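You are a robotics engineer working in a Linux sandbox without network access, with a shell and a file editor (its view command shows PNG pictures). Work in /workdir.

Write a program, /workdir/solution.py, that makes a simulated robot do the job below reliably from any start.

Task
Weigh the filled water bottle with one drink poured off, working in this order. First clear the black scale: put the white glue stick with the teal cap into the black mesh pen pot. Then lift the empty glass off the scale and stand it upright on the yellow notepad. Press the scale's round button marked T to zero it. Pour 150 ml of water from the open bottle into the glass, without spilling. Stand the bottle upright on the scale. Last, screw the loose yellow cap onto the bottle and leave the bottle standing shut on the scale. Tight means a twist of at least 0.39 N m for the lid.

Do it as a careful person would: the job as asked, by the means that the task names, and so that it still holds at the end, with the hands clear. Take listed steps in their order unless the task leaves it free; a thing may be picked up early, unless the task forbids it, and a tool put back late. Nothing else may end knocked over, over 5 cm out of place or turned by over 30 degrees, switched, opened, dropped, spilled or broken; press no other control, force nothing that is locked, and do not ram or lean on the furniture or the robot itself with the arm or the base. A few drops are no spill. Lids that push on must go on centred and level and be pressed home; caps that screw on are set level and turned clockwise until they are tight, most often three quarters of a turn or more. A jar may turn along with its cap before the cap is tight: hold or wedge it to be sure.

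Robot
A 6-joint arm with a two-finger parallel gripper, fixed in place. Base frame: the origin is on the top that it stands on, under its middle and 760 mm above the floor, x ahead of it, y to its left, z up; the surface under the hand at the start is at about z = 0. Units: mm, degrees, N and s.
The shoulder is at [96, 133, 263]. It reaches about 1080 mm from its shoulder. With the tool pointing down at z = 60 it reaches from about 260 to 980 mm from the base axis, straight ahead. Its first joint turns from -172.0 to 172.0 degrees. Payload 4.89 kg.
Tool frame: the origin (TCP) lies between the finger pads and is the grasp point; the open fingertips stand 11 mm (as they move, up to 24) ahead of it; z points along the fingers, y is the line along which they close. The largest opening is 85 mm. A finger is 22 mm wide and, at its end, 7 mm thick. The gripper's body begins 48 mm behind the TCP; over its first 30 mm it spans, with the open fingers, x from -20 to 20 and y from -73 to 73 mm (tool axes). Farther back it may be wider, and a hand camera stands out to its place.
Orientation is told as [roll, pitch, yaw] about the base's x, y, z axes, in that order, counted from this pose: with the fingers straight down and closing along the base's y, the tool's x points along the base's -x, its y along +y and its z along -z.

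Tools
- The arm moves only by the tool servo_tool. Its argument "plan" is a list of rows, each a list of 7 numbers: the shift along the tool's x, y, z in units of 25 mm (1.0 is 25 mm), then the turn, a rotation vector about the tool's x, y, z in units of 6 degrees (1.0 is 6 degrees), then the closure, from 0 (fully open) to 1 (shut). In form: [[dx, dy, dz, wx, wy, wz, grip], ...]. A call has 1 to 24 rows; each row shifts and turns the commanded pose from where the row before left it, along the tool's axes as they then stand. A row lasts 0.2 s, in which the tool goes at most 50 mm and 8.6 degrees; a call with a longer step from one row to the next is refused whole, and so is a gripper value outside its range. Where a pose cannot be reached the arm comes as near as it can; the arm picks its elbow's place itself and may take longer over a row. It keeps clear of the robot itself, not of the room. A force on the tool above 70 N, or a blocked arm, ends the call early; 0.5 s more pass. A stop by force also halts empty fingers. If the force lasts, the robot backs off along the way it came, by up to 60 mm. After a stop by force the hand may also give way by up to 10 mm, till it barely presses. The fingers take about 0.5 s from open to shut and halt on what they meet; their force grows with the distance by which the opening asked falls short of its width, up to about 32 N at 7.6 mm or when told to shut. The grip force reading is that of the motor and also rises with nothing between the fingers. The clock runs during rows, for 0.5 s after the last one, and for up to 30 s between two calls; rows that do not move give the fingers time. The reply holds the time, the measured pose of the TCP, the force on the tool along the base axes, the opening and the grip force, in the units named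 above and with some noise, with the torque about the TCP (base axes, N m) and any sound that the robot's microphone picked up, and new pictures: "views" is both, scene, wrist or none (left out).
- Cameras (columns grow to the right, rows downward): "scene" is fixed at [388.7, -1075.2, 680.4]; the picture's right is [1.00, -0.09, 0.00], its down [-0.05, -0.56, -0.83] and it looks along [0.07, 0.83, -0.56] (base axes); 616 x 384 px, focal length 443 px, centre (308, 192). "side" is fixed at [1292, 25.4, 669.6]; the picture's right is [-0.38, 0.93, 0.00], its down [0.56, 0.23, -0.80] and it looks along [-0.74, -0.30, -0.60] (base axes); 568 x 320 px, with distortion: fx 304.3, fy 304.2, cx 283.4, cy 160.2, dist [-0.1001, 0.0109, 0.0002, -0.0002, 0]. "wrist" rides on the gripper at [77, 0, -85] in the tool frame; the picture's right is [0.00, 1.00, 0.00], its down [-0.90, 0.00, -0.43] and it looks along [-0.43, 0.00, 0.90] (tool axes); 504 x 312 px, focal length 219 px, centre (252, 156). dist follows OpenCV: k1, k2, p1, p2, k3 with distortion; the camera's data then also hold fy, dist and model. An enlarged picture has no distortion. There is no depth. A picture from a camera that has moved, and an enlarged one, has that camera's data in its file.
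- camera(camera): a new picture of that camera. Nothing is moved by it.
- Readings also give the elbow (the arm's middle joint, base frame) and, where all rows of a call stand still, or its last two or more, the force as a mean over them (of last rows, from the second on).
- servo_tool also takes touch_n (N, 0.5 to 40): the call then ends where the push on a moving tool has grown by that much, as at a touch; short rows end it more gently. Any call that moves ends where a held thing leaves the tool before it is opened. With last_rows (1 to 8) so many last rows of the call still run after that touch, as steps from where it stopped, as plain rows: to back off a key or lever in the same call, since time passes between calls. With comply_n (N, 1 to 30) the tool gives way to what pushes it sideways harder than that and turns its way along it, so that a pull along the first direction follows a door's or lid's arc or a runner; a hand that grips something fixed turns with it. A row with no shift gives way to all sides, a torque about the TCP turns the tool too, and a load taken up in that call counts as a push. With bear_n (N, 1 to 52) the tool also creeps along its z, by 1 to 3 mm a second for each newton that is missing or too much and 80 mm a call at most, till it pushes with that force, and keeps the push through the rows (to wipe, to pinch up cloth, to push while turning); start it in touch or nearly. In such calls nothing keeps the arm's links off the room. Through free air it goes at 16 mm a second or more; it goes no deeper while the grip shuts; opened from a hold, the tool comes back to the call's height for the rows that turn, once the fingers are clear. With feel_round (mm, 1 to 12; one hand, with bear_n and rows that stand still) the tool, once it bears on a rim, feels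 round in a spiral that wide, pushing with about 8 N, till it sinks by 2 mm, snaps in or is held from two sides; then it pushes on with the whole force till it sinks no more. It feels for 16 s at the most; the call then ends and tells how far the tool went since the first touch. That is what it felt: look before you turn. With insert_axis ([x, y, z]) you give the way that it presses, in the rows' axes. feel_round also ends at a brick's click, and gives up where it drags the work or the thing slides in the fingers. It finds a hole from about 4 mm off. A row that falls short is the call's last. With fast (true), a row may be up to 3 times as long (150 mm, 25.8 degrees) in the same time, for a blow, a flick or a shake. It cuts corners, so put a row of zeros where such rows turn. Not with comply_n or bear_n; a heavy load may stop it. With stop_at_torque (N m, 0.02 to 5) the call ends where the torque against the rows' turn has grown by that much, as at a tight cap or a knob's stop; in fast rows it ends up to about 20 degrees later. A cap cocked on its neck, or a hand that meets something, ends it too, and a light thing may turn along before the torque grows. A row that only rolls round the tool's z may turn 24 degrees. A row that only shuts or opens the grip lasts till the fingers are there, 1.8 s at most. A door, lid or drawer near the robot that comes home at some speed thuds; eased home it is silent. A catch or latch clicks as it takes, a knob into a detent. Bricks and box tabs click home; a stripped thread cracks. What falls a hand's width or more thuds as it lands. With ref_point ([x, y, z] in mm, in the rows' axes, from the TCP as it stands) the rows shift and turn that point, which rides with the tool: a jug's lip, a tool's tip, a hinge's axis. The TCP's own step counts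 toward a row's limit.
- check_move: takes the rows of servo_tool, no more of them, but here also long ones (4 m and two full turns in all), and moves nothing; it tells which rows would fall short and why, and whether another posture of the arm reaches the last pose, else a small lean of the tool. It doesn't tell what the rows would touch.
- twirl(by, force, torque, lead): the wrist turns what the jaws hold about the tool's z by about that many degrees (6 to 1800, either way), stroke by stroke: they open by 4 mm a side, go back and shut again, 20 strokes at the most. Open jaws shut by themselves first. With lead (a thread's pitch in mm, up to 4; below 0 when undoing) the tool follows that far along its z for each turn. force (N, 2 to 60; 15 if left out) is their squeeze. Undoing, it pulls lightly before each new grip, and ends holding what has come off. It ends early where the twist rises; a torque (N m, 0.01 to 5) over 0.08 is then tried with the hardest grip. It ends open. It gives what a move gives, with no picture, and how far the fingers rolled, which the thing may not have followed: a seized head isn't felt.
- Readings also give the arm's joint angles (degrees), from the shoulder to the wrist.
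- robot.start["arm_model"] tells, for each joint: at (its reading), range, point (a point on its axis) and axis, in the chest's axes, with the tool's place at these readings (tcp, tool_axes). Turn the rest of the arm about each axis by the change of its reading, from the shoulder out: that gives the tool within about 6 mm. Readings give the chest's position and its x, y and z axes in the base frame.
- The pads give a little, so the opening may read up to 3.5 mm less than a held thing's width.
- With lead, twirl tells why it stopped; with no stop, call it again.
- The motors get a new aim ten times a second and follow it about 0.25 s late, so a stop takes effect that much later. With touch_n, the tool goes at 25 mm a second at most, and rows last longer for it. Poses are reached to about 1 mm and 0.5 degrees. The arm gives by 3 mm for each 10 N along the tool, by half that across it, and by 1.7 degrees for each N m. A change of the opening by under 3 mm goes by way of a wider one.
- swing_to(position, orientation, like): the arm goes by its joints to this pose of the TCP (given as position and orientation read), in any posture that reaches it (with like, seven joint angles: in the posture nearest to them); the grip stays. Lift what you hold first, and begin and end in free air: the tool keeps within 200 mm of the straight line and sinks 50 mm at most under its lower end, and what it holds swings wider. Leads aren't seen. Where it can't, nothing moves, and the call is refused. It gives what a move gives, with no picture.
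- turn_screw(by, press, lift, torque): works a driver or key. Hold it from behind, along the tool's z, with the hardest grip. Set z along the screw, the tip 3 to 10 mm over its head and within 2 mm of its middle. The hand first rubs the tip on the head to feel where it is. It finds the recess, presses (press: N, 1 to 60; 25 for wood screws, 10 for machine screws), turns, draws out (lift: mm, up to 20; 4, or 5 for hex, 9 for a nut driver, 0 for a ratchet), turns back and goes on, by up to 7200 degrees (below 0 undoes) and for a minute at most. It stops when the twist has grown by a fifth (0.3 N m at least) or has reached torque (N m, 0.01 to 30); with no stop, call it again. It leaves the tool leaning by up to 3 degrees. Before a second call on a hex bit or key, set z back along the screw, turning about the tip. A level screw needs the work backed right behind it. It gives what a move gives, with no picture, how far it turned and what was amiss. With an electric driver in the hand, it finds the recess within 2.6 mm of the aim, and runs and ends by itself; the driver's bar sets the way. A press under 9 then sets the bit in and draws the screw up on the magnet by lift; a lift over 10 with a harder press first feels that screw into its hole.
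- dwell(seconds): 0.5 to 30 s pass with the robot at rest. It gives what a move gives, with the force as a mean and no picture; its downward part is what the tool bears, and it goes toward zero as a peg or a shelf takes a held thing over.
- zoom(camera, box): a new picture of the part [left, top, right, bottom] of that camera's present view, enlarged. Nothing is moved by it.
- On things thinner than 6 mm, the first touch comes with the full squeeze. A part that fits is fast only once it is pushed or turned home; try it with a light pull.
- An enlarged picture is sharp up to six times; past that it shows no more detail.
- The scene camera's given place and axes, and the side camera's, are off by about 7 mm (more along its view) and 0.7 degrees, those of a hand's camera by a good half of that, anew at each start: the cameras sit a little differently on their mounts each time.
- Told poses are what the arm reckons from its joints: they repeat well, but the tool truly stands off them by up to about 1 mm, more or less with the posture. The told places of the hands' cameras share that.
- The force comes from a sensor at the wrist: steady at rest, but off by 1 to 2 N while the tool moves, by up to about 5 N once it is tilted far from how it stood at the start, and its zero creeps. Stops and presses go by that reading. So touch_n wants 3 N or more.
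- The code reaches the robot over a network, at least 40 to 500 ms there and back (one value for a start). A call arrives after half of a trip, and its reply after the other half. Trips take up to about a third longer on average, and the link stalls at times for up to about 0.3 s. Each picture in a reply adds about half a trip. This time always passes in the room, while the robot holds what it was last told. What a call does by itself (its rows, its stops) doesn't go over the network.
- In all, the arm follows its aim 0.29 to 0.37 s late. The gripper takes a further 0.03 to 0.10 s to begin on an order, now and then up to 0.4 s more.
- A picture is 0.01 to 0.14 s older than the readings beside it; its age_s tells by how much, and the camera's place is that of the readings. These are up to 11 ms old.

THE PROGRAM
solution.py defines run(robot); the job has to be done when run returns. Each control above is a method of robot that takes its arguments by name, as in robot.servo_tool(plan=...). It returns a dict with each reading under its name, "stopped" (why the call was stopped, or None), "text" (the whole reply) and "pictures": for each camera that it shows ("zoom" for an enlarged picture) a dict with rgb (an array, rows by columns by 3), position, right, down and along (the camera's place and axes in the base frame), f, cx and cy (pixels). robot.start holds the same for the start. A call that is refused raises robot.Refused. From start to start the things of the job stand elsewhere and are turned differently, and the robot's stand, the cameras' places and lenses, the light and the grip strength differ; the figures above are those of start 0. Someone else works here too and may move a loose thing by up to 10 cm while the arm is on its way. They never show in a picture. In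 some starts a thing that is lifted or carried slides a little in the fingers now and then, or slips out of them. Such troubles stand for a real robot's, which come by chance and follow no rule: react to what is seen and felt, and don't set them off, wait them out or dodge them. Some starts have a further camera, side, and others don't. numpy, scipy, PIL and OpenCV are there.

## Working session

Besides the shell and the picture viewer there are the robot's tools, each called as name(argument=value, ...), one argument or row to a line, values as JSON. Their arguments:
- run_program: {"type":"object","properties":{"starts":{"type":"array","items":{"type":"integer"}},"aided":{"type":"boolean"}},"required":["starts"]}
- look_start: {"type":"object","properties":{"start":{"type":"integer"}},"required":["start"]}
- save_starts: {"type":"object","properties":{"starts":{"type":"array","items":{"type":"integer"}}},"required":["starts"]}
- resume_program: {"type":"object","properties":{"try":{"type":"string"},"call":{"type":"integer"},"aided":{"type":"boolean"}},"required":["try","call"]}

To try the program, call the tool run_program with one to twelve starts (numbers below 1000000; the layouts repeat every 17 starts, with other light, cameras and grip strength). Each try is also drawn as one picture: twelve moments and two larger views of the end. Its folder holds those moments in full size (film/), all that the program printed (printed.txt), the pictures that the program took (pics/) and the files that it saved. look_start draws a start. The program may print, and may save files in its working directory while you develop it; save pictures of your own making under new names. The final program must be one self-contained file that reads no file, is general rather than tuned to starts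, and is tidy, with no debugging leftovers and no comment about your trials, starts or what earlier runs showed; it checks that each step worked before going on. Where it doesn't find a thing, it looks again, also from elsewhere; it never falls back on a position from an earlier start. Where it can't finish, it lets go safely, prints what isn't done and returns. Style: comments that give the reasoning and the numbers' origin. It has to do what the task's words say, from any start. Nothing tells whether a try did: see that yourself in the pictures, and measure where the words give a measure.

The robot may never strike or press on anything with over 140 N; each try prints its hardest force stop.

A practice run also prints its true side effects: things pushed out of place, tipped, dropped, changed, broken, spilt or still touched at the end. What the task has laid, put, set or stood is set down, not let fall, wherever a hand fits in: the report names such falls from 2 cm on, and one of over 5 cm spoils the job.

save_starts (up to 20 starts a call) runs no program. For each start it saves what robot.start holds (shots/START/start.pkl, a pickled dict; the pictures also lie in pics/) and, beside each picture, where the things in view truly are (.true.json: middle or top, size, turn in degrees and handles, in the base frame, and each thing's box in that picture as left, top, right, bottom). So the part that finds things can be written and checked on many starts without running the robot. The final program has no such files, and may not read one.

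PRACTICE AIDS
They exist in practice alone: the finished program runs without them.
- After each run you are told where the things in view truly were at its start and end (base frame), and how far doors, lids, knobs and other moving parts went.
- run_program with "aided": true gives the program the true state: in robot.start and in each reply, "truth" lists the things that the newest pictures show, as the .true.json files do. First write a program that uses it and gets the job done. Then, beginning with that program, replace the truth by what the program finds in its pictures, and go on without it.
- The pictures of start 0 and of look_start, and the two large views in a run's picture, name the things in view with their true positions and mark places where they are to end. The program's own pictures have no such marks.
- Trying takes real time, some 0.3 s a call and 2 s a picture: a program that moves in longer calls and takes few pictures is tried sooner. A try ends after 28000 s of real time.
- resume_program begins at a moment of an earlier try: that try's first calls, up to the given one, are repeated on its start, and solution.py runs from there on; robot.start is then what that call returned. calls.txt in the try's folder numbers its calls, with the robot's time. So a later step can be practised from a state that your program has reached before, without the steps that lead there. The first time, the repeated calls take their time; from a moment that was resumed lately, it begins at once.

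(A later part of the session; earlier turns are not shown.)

```bash
cd /workdir/dev; cat src/50_porter.py src/60_job.py
```

```text
# --------------------------------------------------------------------------
# Getting about, taking things up and setting them down
# --------------------------------------------------------------------------

# Joint sets between which the wrist is flipped: high over the desk, with the hand level.
TURN_OVER = {False: np.array([-60.0, -5, 100, 0, 25, 0]),
             True: np.array([-60.0, -5, 100, 0, -25, 0])}
# How far before the grasp the last look is taken: the fingertips are then just clear of the thing.
LAST_LOOK = {"stick": 40.0, "glass": 35.0, "bottle": 55.0, "cap": 35.0}


def short_of_end(path, margin):
    """A path that ends in a straight line, without its last `margin` mm."""
    far = np.linalg.norm(path[0] - path[0][-1], axis=1)
    last = int(np.argmax(far <= margin))
    end = path[0][-1] + (path[0][last - 1] - path[0][-1]) * margin / far[last - 1]
    return chain((path[0][:last], path[1][:last]), ([end], [path[1][-1]]))


class Porter:
    """Moves the hand through the room, looking before each stop and feeling for each touch."""

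    def __init__(self, robot):
        self.arm, self.room = Arm(robot), Room()
        self.eye = Eye(self.arm, self.room)
        self.wanted = list(SHAPES)      # the things that the job has to keep track of
        self.errand = self.hold = None  # what is being carried, and how
        self.visits = []                # the planned stops that are still to come
        self.origin = None              # the key of the visit at which the load was taken up

    @property
    def load(self):
        return self.errand.load(self.hold) if self.arm.holding else ()

    # ---- getting about ----

    def drive(self, path, **options):
        """Go straight to the start of a path and along it."""
        stopped = self.arm.follow(chain(straight(self.arm.pose, pose_of(path, 0)), path), **options)
        if stopped:
            raise Trouble(f"the arm was stopped: {stopped}")

    def travel(self, pose, flipped=False):
        """Go to a pose by a clear route, with or without a load."""
        arm = self.arm
        if flipped != arm.flipped:
            here, there = (arm_frames(TURN_OVER[f]) for f in (arm.flipped, flipped))
            self.travel((here["tcp"][0], here["axes"][0]), arm.flipped)
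            arm.swing((there["tcp"][0], there["axes"][0]), TURN_OVER[flipped])
        hand = (flipped, arm.width, self.load, (self.errand.name,) if arm.holding else ())
        gap, path = best_route(self.room, arm.pose, pose, *hand)
        # From a place that is already tight, any route will do that gets no tighter.
        if path is None or gap < min(0, self.room.clearance(arm.pose, *hand)[0] - 2):
            raise Trouble("there is no clear route for the arm")
        self.drive(path, speed=150 if arm.holding else 220, spin=25 if arm.holding else 38)

    def feel_down(self, pose, beyond=8.0, touch=3.5):
        """Go down to `pose` until something is touched; returns how far above it that was.

        The arm stops a third of a second late, so the last 8 mm are taken slowly.
        """
        arm = self.arm
        for height, speed in ((8, 20), (-beyond, 8)):
            if arm.move(shifted(pose, height * UP), speed=speed, touch_n=touch):
                return arm.pose[0][2] - pose[0][2]
        return -math.inf

    # ---- looking round ----

    def views_along(self, row):
        views = []
        for pose in row:
            self.travel(pose)
            views.append(self.eye.shoot())
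        return views

    def look_round(self):
        """Find all wanted things afresh. The first time also learns the camera and the clutter."""
        eye, room = self.eye, self.room
        self.arm.set_opening(OPEN)
        fresh = room.clutter is None
        rows = [self.views_along(row)
                for row in DESK_ROWS[:1] + (OUTWARD_ROWS if fresh else []) + DESK_ROWS[1:]]
        if eye.wood is None:
            eye.calibrate(rows[0])
        rows = [[eye.prepared(view) for view in row] for row in rows]
        if fresh:
            eye.find_all(rows[0] + rows[-1], LANDMARKS)
            eye.level(rows[0], rows[-1])
        elif "stick" in self.wanted and eye.stick_in_pot(rows[0] + rows[-1]):
            self.wanted.remove("stick")
        missing = eye.find_all(rows[0] + rows[-1], self.wanted)
        for view in rows[0] + rows[-1]:
            view.maps.clear()  # they take much memory
        if missing:
            views = [eye.prepared(view) for row in OTHER_ROWS for view in self.views_along(row)]
            missing = eye.find_all(views, missing)
        if missing:
            raise Lost(f"not to be found: {', '.join(missing)}")
        if fresh:
            places = np.linspace(at_height(room.feet["cap"], 0), room.feet["scale"], 8)[:4]
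            room.spares = places[~room.within("pad", np.add(PAD_SIZE, 70), places[:, :2])]
            room.clutter = cKDTree(clutter_points(
                [[eye.prepared(view) for view in row] for row in rows], room))

    def moved(self, name):
        """Look at a thing from here and note its place; returns how far that changed."""
        room = self.room
        foot, tilt = room.feet[name], room.tilts[name]
        # The glass in the hand hides little, the other loads all that lies behind them.
        self.eye.check(name, self.load if self.arm.holding and self.errand.name != "glass" else ())
        return apart(foot, room.feet[name]) if room.tilts[name] == tilt else math.inf

    # ---- errands ----

    def aimed(self, index, key):
        """The visit known by `key` of the errand's stage, aimed at where its target was seen."""
        ways = self.errand.stages[index].ways(self.room, self.hold, np.ravel(key)[0])
        return next(visit for visit in ways if visit.key == key)

    def plan(self, name, index):
        """Plan the rest of the errand in hand, or a whole one that suits how the thing rests."""
        arm, room = self.arm, self.room
        if arm.holding:
            plans = [plan_errand(room, self.errand, [self.hold], index, arm.pose)]
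        else:
            plans = (plan_errand(room, errand, errand.holds)
                     for errand in ERRANDS[name][room.tilts[name] != 0])
        plan = next(filter(None, plans), None)
        if plan is None:
            raise Trouble(f"there is no clear way to handle the {name}")
        self.errand, self.hold, self.visits = plan

    def arrive(self, name, index, look=True):
        """Go to where a stage begins and look at its target; returns the visit to be made."""
        for _ in range(4):
            if index == 0 or not self.visits:
                self.plan(name, index)
            stage = self.errand.stages[index]
            if index == 0:
                self.arm.set_opening(stage.opening)
            self.travel(pose_of(self.visits[0].inward, 0), self.hold.flipped)
            if not look or self.moved(stage.target) < 12:
                return self.aimed(index, self.visits.pop(0).key)
            self.visits = []  # it has been moved, so another side may now be the clear one
        raise Lost(f"the {stage.target} does not stay where it is seen")

    def grasp(self, name):
        arm, visit = self.arm, self.arrive(name, 0)
        self.drive(short_of_end(visit.inward, LAST_LOOK[name]), speed=100)
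        if self.moved(name) > 8:
            raise Lost(f"the {name} was moved while the hand came near")
        visit = self.aimed(0, visit.key)
        grasp = pose_of(visit.inward, -1)
        arm.move(pose_of(short_of_end(visit.inward, LAST_LOOK[name] - 3), -1), speed=25)
        if arm.move(grasp, speed=25, touch_n=5):
            if math.dist(arm.pose[0], grasp[0]) > 14:
                raise Trouble(f"the fingers met something on their way to the {name}")
            arm.move(backed_off(arm.pose, 4), speed=25)  # it lies on something, a little higher
            visit = visit._replace(outward=shifted(visit.outward, arm.pose[0] - grasp[0]))
        if abs(arm.set_opening(0) - self.errand.width) > 5:
            raise Trouble(f"the fingers did not close on the {name}")
        if name in ("stick", "cap"):  # about 14 N; the full squeeze would fling them if they slid
            arm.set_opening(arm.width - 2.5)
        arm.holding, self.origin = True, visit.key
        self.room.upset.discard(name)
        self.drive(visit.outward, speed=50, spin=25)

    def take(self, name):
        """Take a thing so that it can go to its place. That may need several grasps."""
        room = self.room
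        for _ in range(5):
            self.grasp(name)
            if self.visits[0].rest is None:
                return
            visit = self.arrive(name, 1, look=False)
            self.set_down(visit)
            room.upset.add(name)
            room.feet[name], room.turns[name], room.tilts[name] = visit.rest
        raise Trouble(f"the {name} does not come to lie so that it can be taken")

    def let_go(self, opening):
        self.arm.holding = False
        self.arm.set_opening(opening)

    def set_down(self, visit, beyond=8.0):
        """Lower the load until it rests, let go and leave. It may have slid down by now."""
        name, stage = self.errand.name, self.errand.stages[-1]
        above = short_of_end(visit.inward, SLIDE + 8)
        self.drive(above, speed=80, spin=25)
        height = self.feel_down(pose_of(visit.inward, -1), beyond)
        if not -beyond < height < SLIDE:
            self.drive(straight(self.arm.pose, pose_of(above, -1)))
            raise Trouble(f"the {name} did not come to rest on the {stage.target}")
        self.let_go(stage.opening)
        self.drive(shifted(visit.outward, max(height, 0) * UP), speed=60)

    def free_hand(self):
        """After trouble: put any load back where it came from, open the fingers and back off."""
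        arm, room = self.arm, self.room
        if self.errand is None:
            return
        name = self.errand.name
        if arm.holding:
            if name == "bottle" and room.feet[name][1] < room.feet["scale"][1]:
                room.feet[name] = room.feet[name] + (0, 15, 0)  # in from the desk's edge
            with contextlib.suppress(Dropped):
                lift = self.aimed(0, self.origin).outward
                self.travel(pose_of(lift, -1), arm.flipped)
                self.feel_down(pose_of(lift, 0), beyond=25)
        if name in FALLEN and name in self.wanted:  # it is now somewhere under the hand
            room.upset.add(name)
            room.feet[name], room.turns[name] = at_height(arm.pose[0], 0), None
        self.let_go(self.errand.stages[0].opening)
        path = straight(arm.pose, backed_off(arm.pose, 90))
        gaps = room.clearance(path, arm.flipped, arm.width, (), (name,))
        if gaps.min() > min(0, gaps[0] - 2):
            arm.follow(path, speed=60)
        self.errand = None


# --------------------------------------------------------------------------
# The job
# --------------------------------------------------------------------------

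ATTEMPTS = 10
DRY_TILT = 68.0  # no water runs yet
FIRM_DEPTH = 82.0  # held nearer to its top, the bottle has its sloping shoulder between the pads
PRESSING = 15.5  # the opening at which both fingertips stand well within the cap's top
# The scale's top holds the bottle with 7 N mm for each newton on it, and the arm stops at 70 N.
PRESS, TWIST = 64.0, 0.41  # the twist is the task's 0.39 N m and a margin for the sensor's noise


class Job(Porter):
    """The steps. Each can be begun again after trouble, and checks its own result."""

    def stow_stick(self):
        if "stick" in self.wanted:
            self.take("stick")
            self.set_down(self.arrive("stick", 1))
            if not self.eye.stick_in_pot([self.eye.prepared(self.eye.shoot())]):
                raise Lost("the stick is not to be seen in the pot")
            self.wanted.remove("stick")
        del self.room.feet["stick"]

    def move_glass(self):
        room = self.room
        self.take("glass")
        self.set_down(self.arrive("glass", 1))
        room.feet["glass"], room.tilts["glass"] = at_height(room.feet["pad"], PAD_HEIGHT), 0
        if self.moved("glass") > 15:
            raise Trouble("the glass does not stand in the middle of the pad")

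    def zero_scale(self):
        visit = self.arrive("scale", 0)
        self.drive(short_of_end(visit.inward, 8), speed=100)
        # The button's travel is 2 mm and it clicks at about 3 N; the rest is the arm's give.
        self.arm.move(shifted(pose_of(visit.inward, -1), -7 * UP), speed=8, touch_n=6)
        clicked = "click" in self.arm.reading["text"]
        self.drive(straight(self.arm.pose, pose_of(visit.outward, -1)), speed=80)
        if not clicked:
            raise Trouble("the scale's button did not click")

    def check_hold(self, least_depth=FIRM_DEPTH):
        """Allow for the bottle having slid or swung in the fingers."""
        if self.arm.width > 56:
            seen = self.eye.bottle_in_hand(self.hold)
        else:  # the pads are on its tapering top, where the opening tells the depth
            seen = self.hold._replace(depth=np.interp(self.arm.width, (25, 56), (21, 64)))
        if abs(seen.depth - self.hold.depth) > 5 or abs(seen.lean - self.hold.lean) > 3.5:
            self.hold, self.visits = seen, []
        if seen.depth < least_depth:
            raise Trouble("the bottle has slid down and has to be taken anew")

    def tip_out(self, key, aim):
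        """Tip the bottle over the glass to `aim` degrees, let it run out, and right it again."""
        arm, azimuth, toward = self.arm, key[0], sum(key)

        def tilt():
            axis = arm.pose[1] @ hold_axes(self.hold, 0).T @ UP
            return math.degrees(math.atan2(axis @ heading(toward), axis[2]))

        def tip(end, spin):
            self.drive(pour_path(self.room.feet["glass"], toward, hold_axes(self.hold, azimuth),
                                 self.hold.depth * UP, tilt_range(max(tilt(), 0), end)),
                       speed=80, spin=spin)

        self.check_hold()
        try:
            tip(DRY_TILT - 5, 20)
            self.check_hold()
            tip(DRY_TILT, 20)
            tip(aim - 1, 3)
            # The arm misses by up to half a degree, so the last degree is crept up on.
            for _ in range(4):
                arm.call("dwell", seconds=1)
                if tilt() > aim - 0.1:
                    break
                tip(0.3 * tilt() + 0.7 * aim, 2)
            arm.call("dwell", seconds=8)
        finally:
            tip(0, 20)
        self.drive(self.aimed(1, key).outward, speed=80)

    def pour(self):
        """The tilt decides how much stays in the bottle, so pouring anew does little harm.

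        A bottle that sits askew in the fingers gives too little; it is then tipped farther.
        """
        self.take("bottle")
        self.check_hold()
        key, aim = self.arrive("bottle", 1).key, POUR_TILT
        for _ in range(4):
            self.tip_out(key, aim)
            short = DRINK - self.eye.water_in_glass(self.load)
            if short < NEAR_ENOUGH:
                return
            aim = min(aim + (short - DRIBBLE) / FLOW, STEEPEST_POUR)
        raise Trouble("there is too little water in the glass")

    def stand_bottle(self):
        feet = self.room.feet
        if not self.arm.holding:
            if apart(feet["bottle"], self.room.on_scale(PAN, 0)) < 30:
                return
            self.take("bottle")
            self.visits = []
        key = self.arrive("bottle", 2, look=False).key  # it hides the scale from the camera
        self.check_hold(least_depth=0)
        self.set_down(self.aimed(2, key), beyond=20)
        feet["bottle"] = self.room.on_scale(PAN, SCALE_HEIGHT)
        if self.moved("bottle") > 30:
            raise Trouble("the bottle does not stand in the middle of the scale")

    def screw_cap(self):
        """Set the cap on the neck and run it down the thread, bearing on it lightly."""
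        arm = self.arm
        self.take("cap")
        visit = self.arrive("cap", 1)
        seat = pose_of(visit.inward, -1)

        def spin(sense):  # 288 degrees
            for _ in range(3):
                arm.call("servo_tool", plan=[[0, 0, 0, 0, 0, sense, 1]] * 16, bear_n=10)

        self.drive(short_of_end(visit.inward, 20), speed=60)
        height = self.feel_down(seat)
        arm.set_opening(0)
        if height > 3:  # on the neck's rim, not over it
            arm.call("servo_tool", plan=[[0, 0, 0, 0, 0, 0, 1]] * 5, bear_n=10, feel_round=4)
        spin(1)
        if not -7 < arm.pose[0][2] - seat[0][2] < 2:  # the thread takes it down by 3 mm
            spin(-1)
            self.drive(straight(arm.pose, pose_of(visit.outward, -1)), speed=60)
            raise Trouble("the cap did not go down over the neck")
        self.let_go(52)
        feet = self.room.feet
        feet["bottle"] = at_height(arm.pose[0], feet["bottle"][2])
        feet["cap"] = feet["bottle"] + (CAP_TOP - CAP_HEIGHT) * UP
        self.drive(straight(arm.pose, shifted(arm.pose, 50 * UP)), speed=60)

    def bear_down(self, zero, touched):
        """Press with PRESS, neither leaning nor pushing to the side, which would rock the bottle.

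        Returns False if the fingertips begin to slide off: in place, they give by only 1 mm.
        """
        arm = self.arm
        felt = arm.force() - zero
        for _ in range(12):
            if touched[2] - arm.pose[0][2] > 3:
                return False
            lean = np.degrees(np.cross(arm.pose[1][:, 2], -UP))
            if (abs(felt[2] - PRESS) < 1.5 and math.hypot(felt[0], felt[1]) < 1.8
                    and np.linalg.norm(lean) < 0.5):
                break
            # Arm, fingers and bottle together give by about 0.5 mm for each newton.
            arm.nudge(np.clip(0.42 * (felt - PRESS * UP), (-2, -2, -7), (2, 2, 7)), lean, rest=3)
            felt = arm.reading["mean force"] - zero
        return True

    def press_and_turn(self, top):
        """One go at turning the cap by its top; returns whether the twist was read twice."""
        arm = self.arm
        arm.move(shifted(top, 12 * UP), speed=40)
        zero, twist_zero = arm.force(), arm.reading["moment"][2]
        on_top, touched, enough = abs(self.feel_down(top)) < 4, arm.pose[0], 0
        for _ in range(10):
            if not on_top or enough == 2 or not self.bear_down(zero, touched):
                break
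            arm.nudge(0 * UP, -6 * UP)
            enough += arm.reading["moment"][2] - twist_zero >= TWIST
        # The first lift mostly takes back the arm's give, and ends as the load falls away.
        for _ in range(2):
            arm.move(shifted(arm.pose, 35 * UP), speed=40)
        return enough == 2

    def tighten_cap(self):
        """With one hand, only the scale's friction can hold the bottle against the twist.

        So the fingertips press on the cap's top and turn it. Each go begins with a look, since the
        bottle wanders, and the last look shows that it still stands with the cap on.
        """
        arm, room, tight = self.arm, self.room, False

        def top(azimuth):
            return (room.feet["cap"] + (CAP_HEIGHT + fingertip(PRESSING)) * UP,
                    tool_axes(bearing(room.feet["cap"] - SHOULDER) + azimuth, 0))

        for azimuth in (90, 0) * 4:
            self.travel(shifted(top(azimuth), 30 * UP))
            arm.set_opening(PRESSING)
            self.moved("cap")
            if not room.cap_on_bottle():
                raise Lost("the cap is not on the bottle")
            room.feet["bottle"] = at_height(room.feet["cap"], room.feet["bottle"][2])
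            if tight:
                self.drive(straight(arm.pose, shifted(arm.pose, 100 * UP)), speed=100)
                return
            tight = self.press_and_turn(top(azimuth))
        raise Trouble("the cap did not reach its twist")

    def close_bottle(self):
        if not self.room.cap_on_bottle():
            self.screw_cap()
        self.errand = None
        self.tighten_cap()

    def attempt(self, step):
        """Do a step; after trouble free the hand, look round and begin it again."""
        for attempt in range(ATTEMPTS):
            try:
                if attempt:
                    self.free_hand()
                if attempt or self.room.clutter is None:
                    self.look_round()
                step()
                return True
            except Trouble as trouble:
                print("Trouble:", trouble)
        return False


def run(robot):
    job = Job(robot)
    steps = [("the glue stick into the pen pot", job.stow_stick),
             ("the glass onto the notepad", job.move_glass),
             ("zeroing the scale", job.zero_scale),
             ("pouring 150 ml", job.pour),
             ("the bottle onto the scale", job.stand_bottle),
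             ("screwing the cap tight", job.close_bottle)]
    while steps and job.attempt(steps[0][1]):
        del steps[0]
    if steps:
        try:
            job.free_hand()
        except Trouble as trouble:
            print("Trouble:", trouble)
        print("Not done:", "; ".join(words for words, _ in steps))
    else:
        print("All done.")
```

```bash
cd /workdir/dev; cat t39.py; cat offl.py | head -60; cat hooks.py
```

```text
from data import *
exec(open('offl.py').read())
import sys,types,inspect
src=open('src/46_eye.py').read(); i=src.index('    def bottle_in_hand'); old=src[i:]
def variant(pen):
    new=old.replace('''np.maximum(first - left + 0.5, left + width - 0.5 - last)''','''np.minimum(abs(first - left + 0.5), abs(left + width - 0.5 - last))''').replace('''min(axis=1, initial=99)''','''min(axis=1, initial=99) + %g * abs(lean - hold.lean)'''%pen).replace('(6.0, hold)','(%g, hold)'%(6+pen*5))
    g=dict(globals()); exec('class E(Eye):\n'+new,g); return g['E']
V=[Eye,variant(0.15),variant(0.3)]
runs=sorted(os.path.basename(os.path.dirname(f)) for f in glob.glob('/workdir/runs/0[234]*/shots.pkl'))
n=0;E=[]
for run in runs:
    try: S=load(run,'.*bottle_in_hand')
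    except Exception: continue
    for k,s in enumerate(S):
        out=[]
        for C in V:
            eye=C.__new__(C); eye.room=Room(); eye.wood=s['wood']; eye.mount=s['mount']; eye.arm=types.SimpleNamespace(width=s['width'])
            eye.shoot=lambda: View(s['pic'],s['pose'])
            h=eye.bottle_in_hand(Hold(*s['hold'])); out.append((h.depth,h.lean))
        t=s['truth'].get('water bottle') if 'water bottle' in s['seen'] else None; tr=''
        hold=Hold(*s['hold'])
        if t:
            axis=s['pose'][1]@hold_axes(hold,0).T@UP
            d=106.5+(np.array(t['centre'])-s['pose'][0])@axis; tr='true depth %.1f tilt %s (axis %.1f)'%(d,t.get('tilt'),math.degrees(math.acos(axis[2])))
            E.append([o[0]-d for o in out])
        n+=1
        if np.ptp(out,axis=0).max()>2.4: print(run,k,'hold',hold.depth,hold.lean,*['%.1f/%.1f'%o for o in out],tr)
E=np.array(E); print(n,len(E),E.mean(0),E.std(0),np.abs(E).max(0))
import json,time,glob,pickle
exec(''.join(open(f).read() for f in sorted(glob.glob('/workdir/dev/%s/[1234]*.py'%__import__('os').environ.get('SRC','src')))))
_pe=plan_errand
def plan_errand(room,errand,holds,first=0,start=None):
    stages=errand.stages[first:]; out=_pe(room,errand,holds,first,start)
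    if out is None: raise Trouble('no way')
    _,hold,visits=out
    gaps=[round(visit_clearance(room,errand,s,hold,v)) for s,v in zip(stages,visits)]
    legs=[best_route(room,pose_of(a.outward,-1),pose_of(b.inward,0),hold.flipped,errand.width,errand.load(hold),(errand.name,)) for a,b in zip(visits,visits[1:])]
    print('   #',errand.name,tuple(hold)[:3],int(hold.camera_on_top),int(hold.flipped),hold.end,[v.key for v in visits],gaps,[(round(g),round(p[0][:,2].max())) for g,p in legs])
    return hold,visits
def truth(s):
    return {t['name']:np.array(t.get('centre',t.get('top')),float) for c in ('scene','side','wrist') for t in json.load(open(f'/workdir/shots/{s}/pics/000_{c}.true.json'))['things']}
def true_clutter(off):
    lamp=np.array([942,-25,346])+off
    pts=[lamp+np.array([r*math.cos(a),r*math.sin(a),h]) for a in np.arange(0,6.3,.2) for r,h in ((80,-40),(80,0),(60,40),(40,100))]
    for (x,y,r,top) in [(465,-120,25,70),(460,-190,25,70),(1162,-73,45,290)]:
        pts+=[off+[x+r*math.cos(a),y+r*math.sin(a),z] for a in np.arange(0,6.3,.5) for z in np.linspace(20,top,8)]
    return cKDTree(pts)


# ======================= development hooks (not part of the final program) =======================
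import pickle as _pickle, sys as _sys, time as _time, traceback as _tb
_logf = open('log.txt', 'w')
TRUTH, SHOTS, _count, _JOB = {}, [], [0], [None]
_NAMES = dict(stick='glue stick', pot='empty pen pot', glass='tumbler', pad='small notepad', bottle='water bottle', cap='lid', scale='kitchen scale')
def NOTE(*a):
    print('#', *[np.round(x, 1).tolist() if isinstance(x, np.ndarray) else round(x, 2) if isinstance(x, float) else x for x in a], file=_logf, flush=True)
def _truth(r):
    job = _JOB[0]
    for t in r.get('truth') or []:
        old = TRUTH.get(t['name'])
        held = job is not None and job.arm.holding and _NAMES.get(job.errand.name) == t['name']
        if held:
            if r.get('pictures') and 'zoom' not in r['pictures']: NOTE('  held', t['name'], job.arm.pose[1].T @ (np.array(t['centre']) - job.arm.pose[0]), 'tilt', t.get('tilt'))
        elif old and 'centre' in t and (np.abs(np.array(old['centre']) - t['centre']).max() > 2.5 or abs(old.get('tilt', 0) - t.get('tilt', 0)) > 2):
            NOTE('  moved', t['name'], old['centre'], '->', t['centre'], 'tilt', t.get('tilt'), 'yaw', t.get('yaw'))
        TRUTH[t['name']] = t
_SKIP = ('time_s','position','orientation','ft_force','moment','width','grip_force','joint angles','elbow','chest position','chest axes','mean force',"joints allow a turn about the tool's z of", 'hardest press of base, trunk or arm so far', 'stops so far')
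def _log(control, args, r):
    _count[0] += 1
    if control in ('camera', 'zoom'):
        pic = dict(r['pictures'].get('zoom') or r['pictures'][args['camera']]); pic['rgb'] = None
        f, names = _sys._getframe(), []
        while f: names.append(f.f_code.co_name); f = f.f_back
        tag = '.'.join(n for n in names[::-1] if n not in ('<module>', 'run', '_run', 'attempt', 'shoot', 'call', '_log', 'moved', 'w', '<listcomp>', 'main') and (hasattr(Job, n) or hasattr(Eye, n) or n.startswith('dev')))
        _truth(r)
        job = _JOB[0]
        SHOTS.append(dict(call=_count[0], pic=pic, pose=job.arm.pose, exact=True, width=job.arm.width, tag=tag, cam=args['camera'], zoom=control == 'zoom', truth=dict(TRUTH), seen=[t['name'] for t in r.get('truth') or []], mount=job.eye.mount, wood=job.eye.wood, hold=job.hold and tuple(job.hold), holding=job.arm.holding, errand=job.errand and job.errand.name, feet=dict(job.room.feet), turns=dict(job.room.turns), tilts=dict(job.room.tilts)))
        print(_count[0], 'picture', control, tag, file=_logf, flush=True)
        return
    extra = [l[:170] for l in r['text'].split('\n') if l.split(':')[0] not in _SKIP]
    j = lambda v: ','.join('%g' % x for x in v) if v is not None else ''
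    print(_count[0], r.get('time_s'), {'servo_tool': 'sv', 'dwell': 'dw'}.get(control, control), ' '.join('%s=%s' % kv for kv in args.items() if kv[0] not in ('plan', 'position', 'orientation', 'like', 'ref_point', 'insert_axis')), len(args.get('plan', [])) or '', 'p', j(r.get('position')), 'o', j(r.get('orientation')), 'F', j(r.get('mean force', r.get('ft_force'))), 'M', j(r.get('moment')), 'w', r.get('width'), r.get('grip_force'), *(['|'] + extra if extra else []), file=_logf, flush=True)
    _truth(r)
class _Spy:
    def __init__(self, robot): self.robot, self.start, self.Refused = robot, robot.start, robot.Refused
    def __getattr__(self, control):
        def w(**args):
            r = getattr(self.robot, control)(**args)
            _log(control, args, r)
            return r
        return w
def _true_foot(name):
    t = TRUTH.get(_NAMES[name])
    if name == 'scale' and 'kitchen scale pan' in TRUTH: return np.array(TRUTH['kitchen scale pan']['top']) - [0, 18, 18]
    if not t: return None
    foot = at_height(t['centre'], t['foot_top_z'][0])
    return foot - 10.5 * heading(t['yaw'] + 90) if name == 'pad' else foot
def _after(owner, name, report):
    inner = owner[name] if isinstance(owner, dict) else getattr(owner, name)
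    def w(*a, **k):
        out = inner(*a, **k); report(out, *a, **k); return out
    owner.__setitem__(name, w) if isinstance(owner, dict) else setattr(owner, name, w)
def _noted(out, eye, name, seen):
    true = _true_foot(name)
    NOTE('saw', name, seen.foot, 'belief', float(seen.belief), *(['tilt', seen.tilt, 'turn', seen.turn] if seen.tilt else []), *([] if true is None else ['err', seen.foot - true]))
_after(Eye, 'note', _noted)
_after(Eye, 'find', lambda out, eye, name, views, around=None, reach=0: out.belief < 1 and NOTE('weak', name, len(views), out.foot, float(out.belief)))
_after(Eye, 'bottle_in_hand', lambda out, *a: NOTE('in hand', float(out.depth), float(out.lean)))
_after(Eye, 'water_in_glass', lambda out, *a: NOTE('water', float(out)))
_after(Eye, 'stick_in_pot', lambda out, *a: NOTE('teal', out))
_after(Eye, 'level', lambda out, eye, *a: NOTE('mount', eye.mount[0], Rotation.from_matrix(eye.mount[1]).as_euler('xyz', degrees=True)))
_after(Porter, 'feel_down', lambda out, *a, **k: NOTE('touch', float(out)))
_after(globals(), 'plan_errand', lambda out, room, errand, *a: NOTE('plan', errand.name, *([tuple(out[1])[:7], [v.key for v in out[2]], out[2][-1].rest] if out else ['none'])))
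_after(globals(), 'clutter_points', lambda out, *a: (NOTE('clutter', len(out)), np.save('clutter.npy', out)))
def _attempt(self, step, inner=Job.attempt):
    NOTE('STEP', step.__name__, 'cpu', _time.process_time(), 'MB', __import__('resource').getrusage(0).ru_maxrss // 1024); return inner(self, step)
Job.attempt = _attempt
def _trouble(self, *a): Exception.__init__(self, *a); NOTE('TROUBLE', type(self).__name__, *a)
Trouble.__init__ = _trouble
def _free(self, inner=Porter.free_hand):
    inner(self)
    self.arm.robot.camera(camera='scene')
Porter.free_hand = _free
def _init(self, robot, inner=Job.__init__):
    _JOB[0] = None; inner(self, robot); _JOB[0] = self
Job.__init__ = _init
def dev_end(spy):
    spy.dwell(seconds=3)
    ref = spy.camera(camera='scene')['pictures']['scene']
    d = _JOB[0].room.on_scale(DISPLAY, 18) - ref['position']; z = d @ ref['along']
    c = np.array([ref['cx'] + ref['f'] * (d @ ref['right']) / z, ref['cy'] + ref['f'] * (d @ ref['down']) / z])
    c = np.clip(c, (41, 26), np.array(ref['rgb'].shape[1::-1]) - (41, 26))
    spy.zoom(camera='scene', box=[float(v) for v in (c[0] - 40, c[1] - 25, c[0] + 40, c[1] + 25)])
    NOTE('END', {k: (TRUTH[v].get('centre'), TRUTH[v].get('tilt')) for k, v in _NAMES.items() if v in TRUTH})
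_run = run
def run(robot):
    spy = _Spy(robot); _truth(robot.start)
    try:
        _run(spy)
        dev_end(spy)
    except Exception:
        NOTE('CRASH', _tb.format_exc()); raise
    finally:
        _pickle.dump(SHOTS, open('shots.pkl', 'wb'))
```

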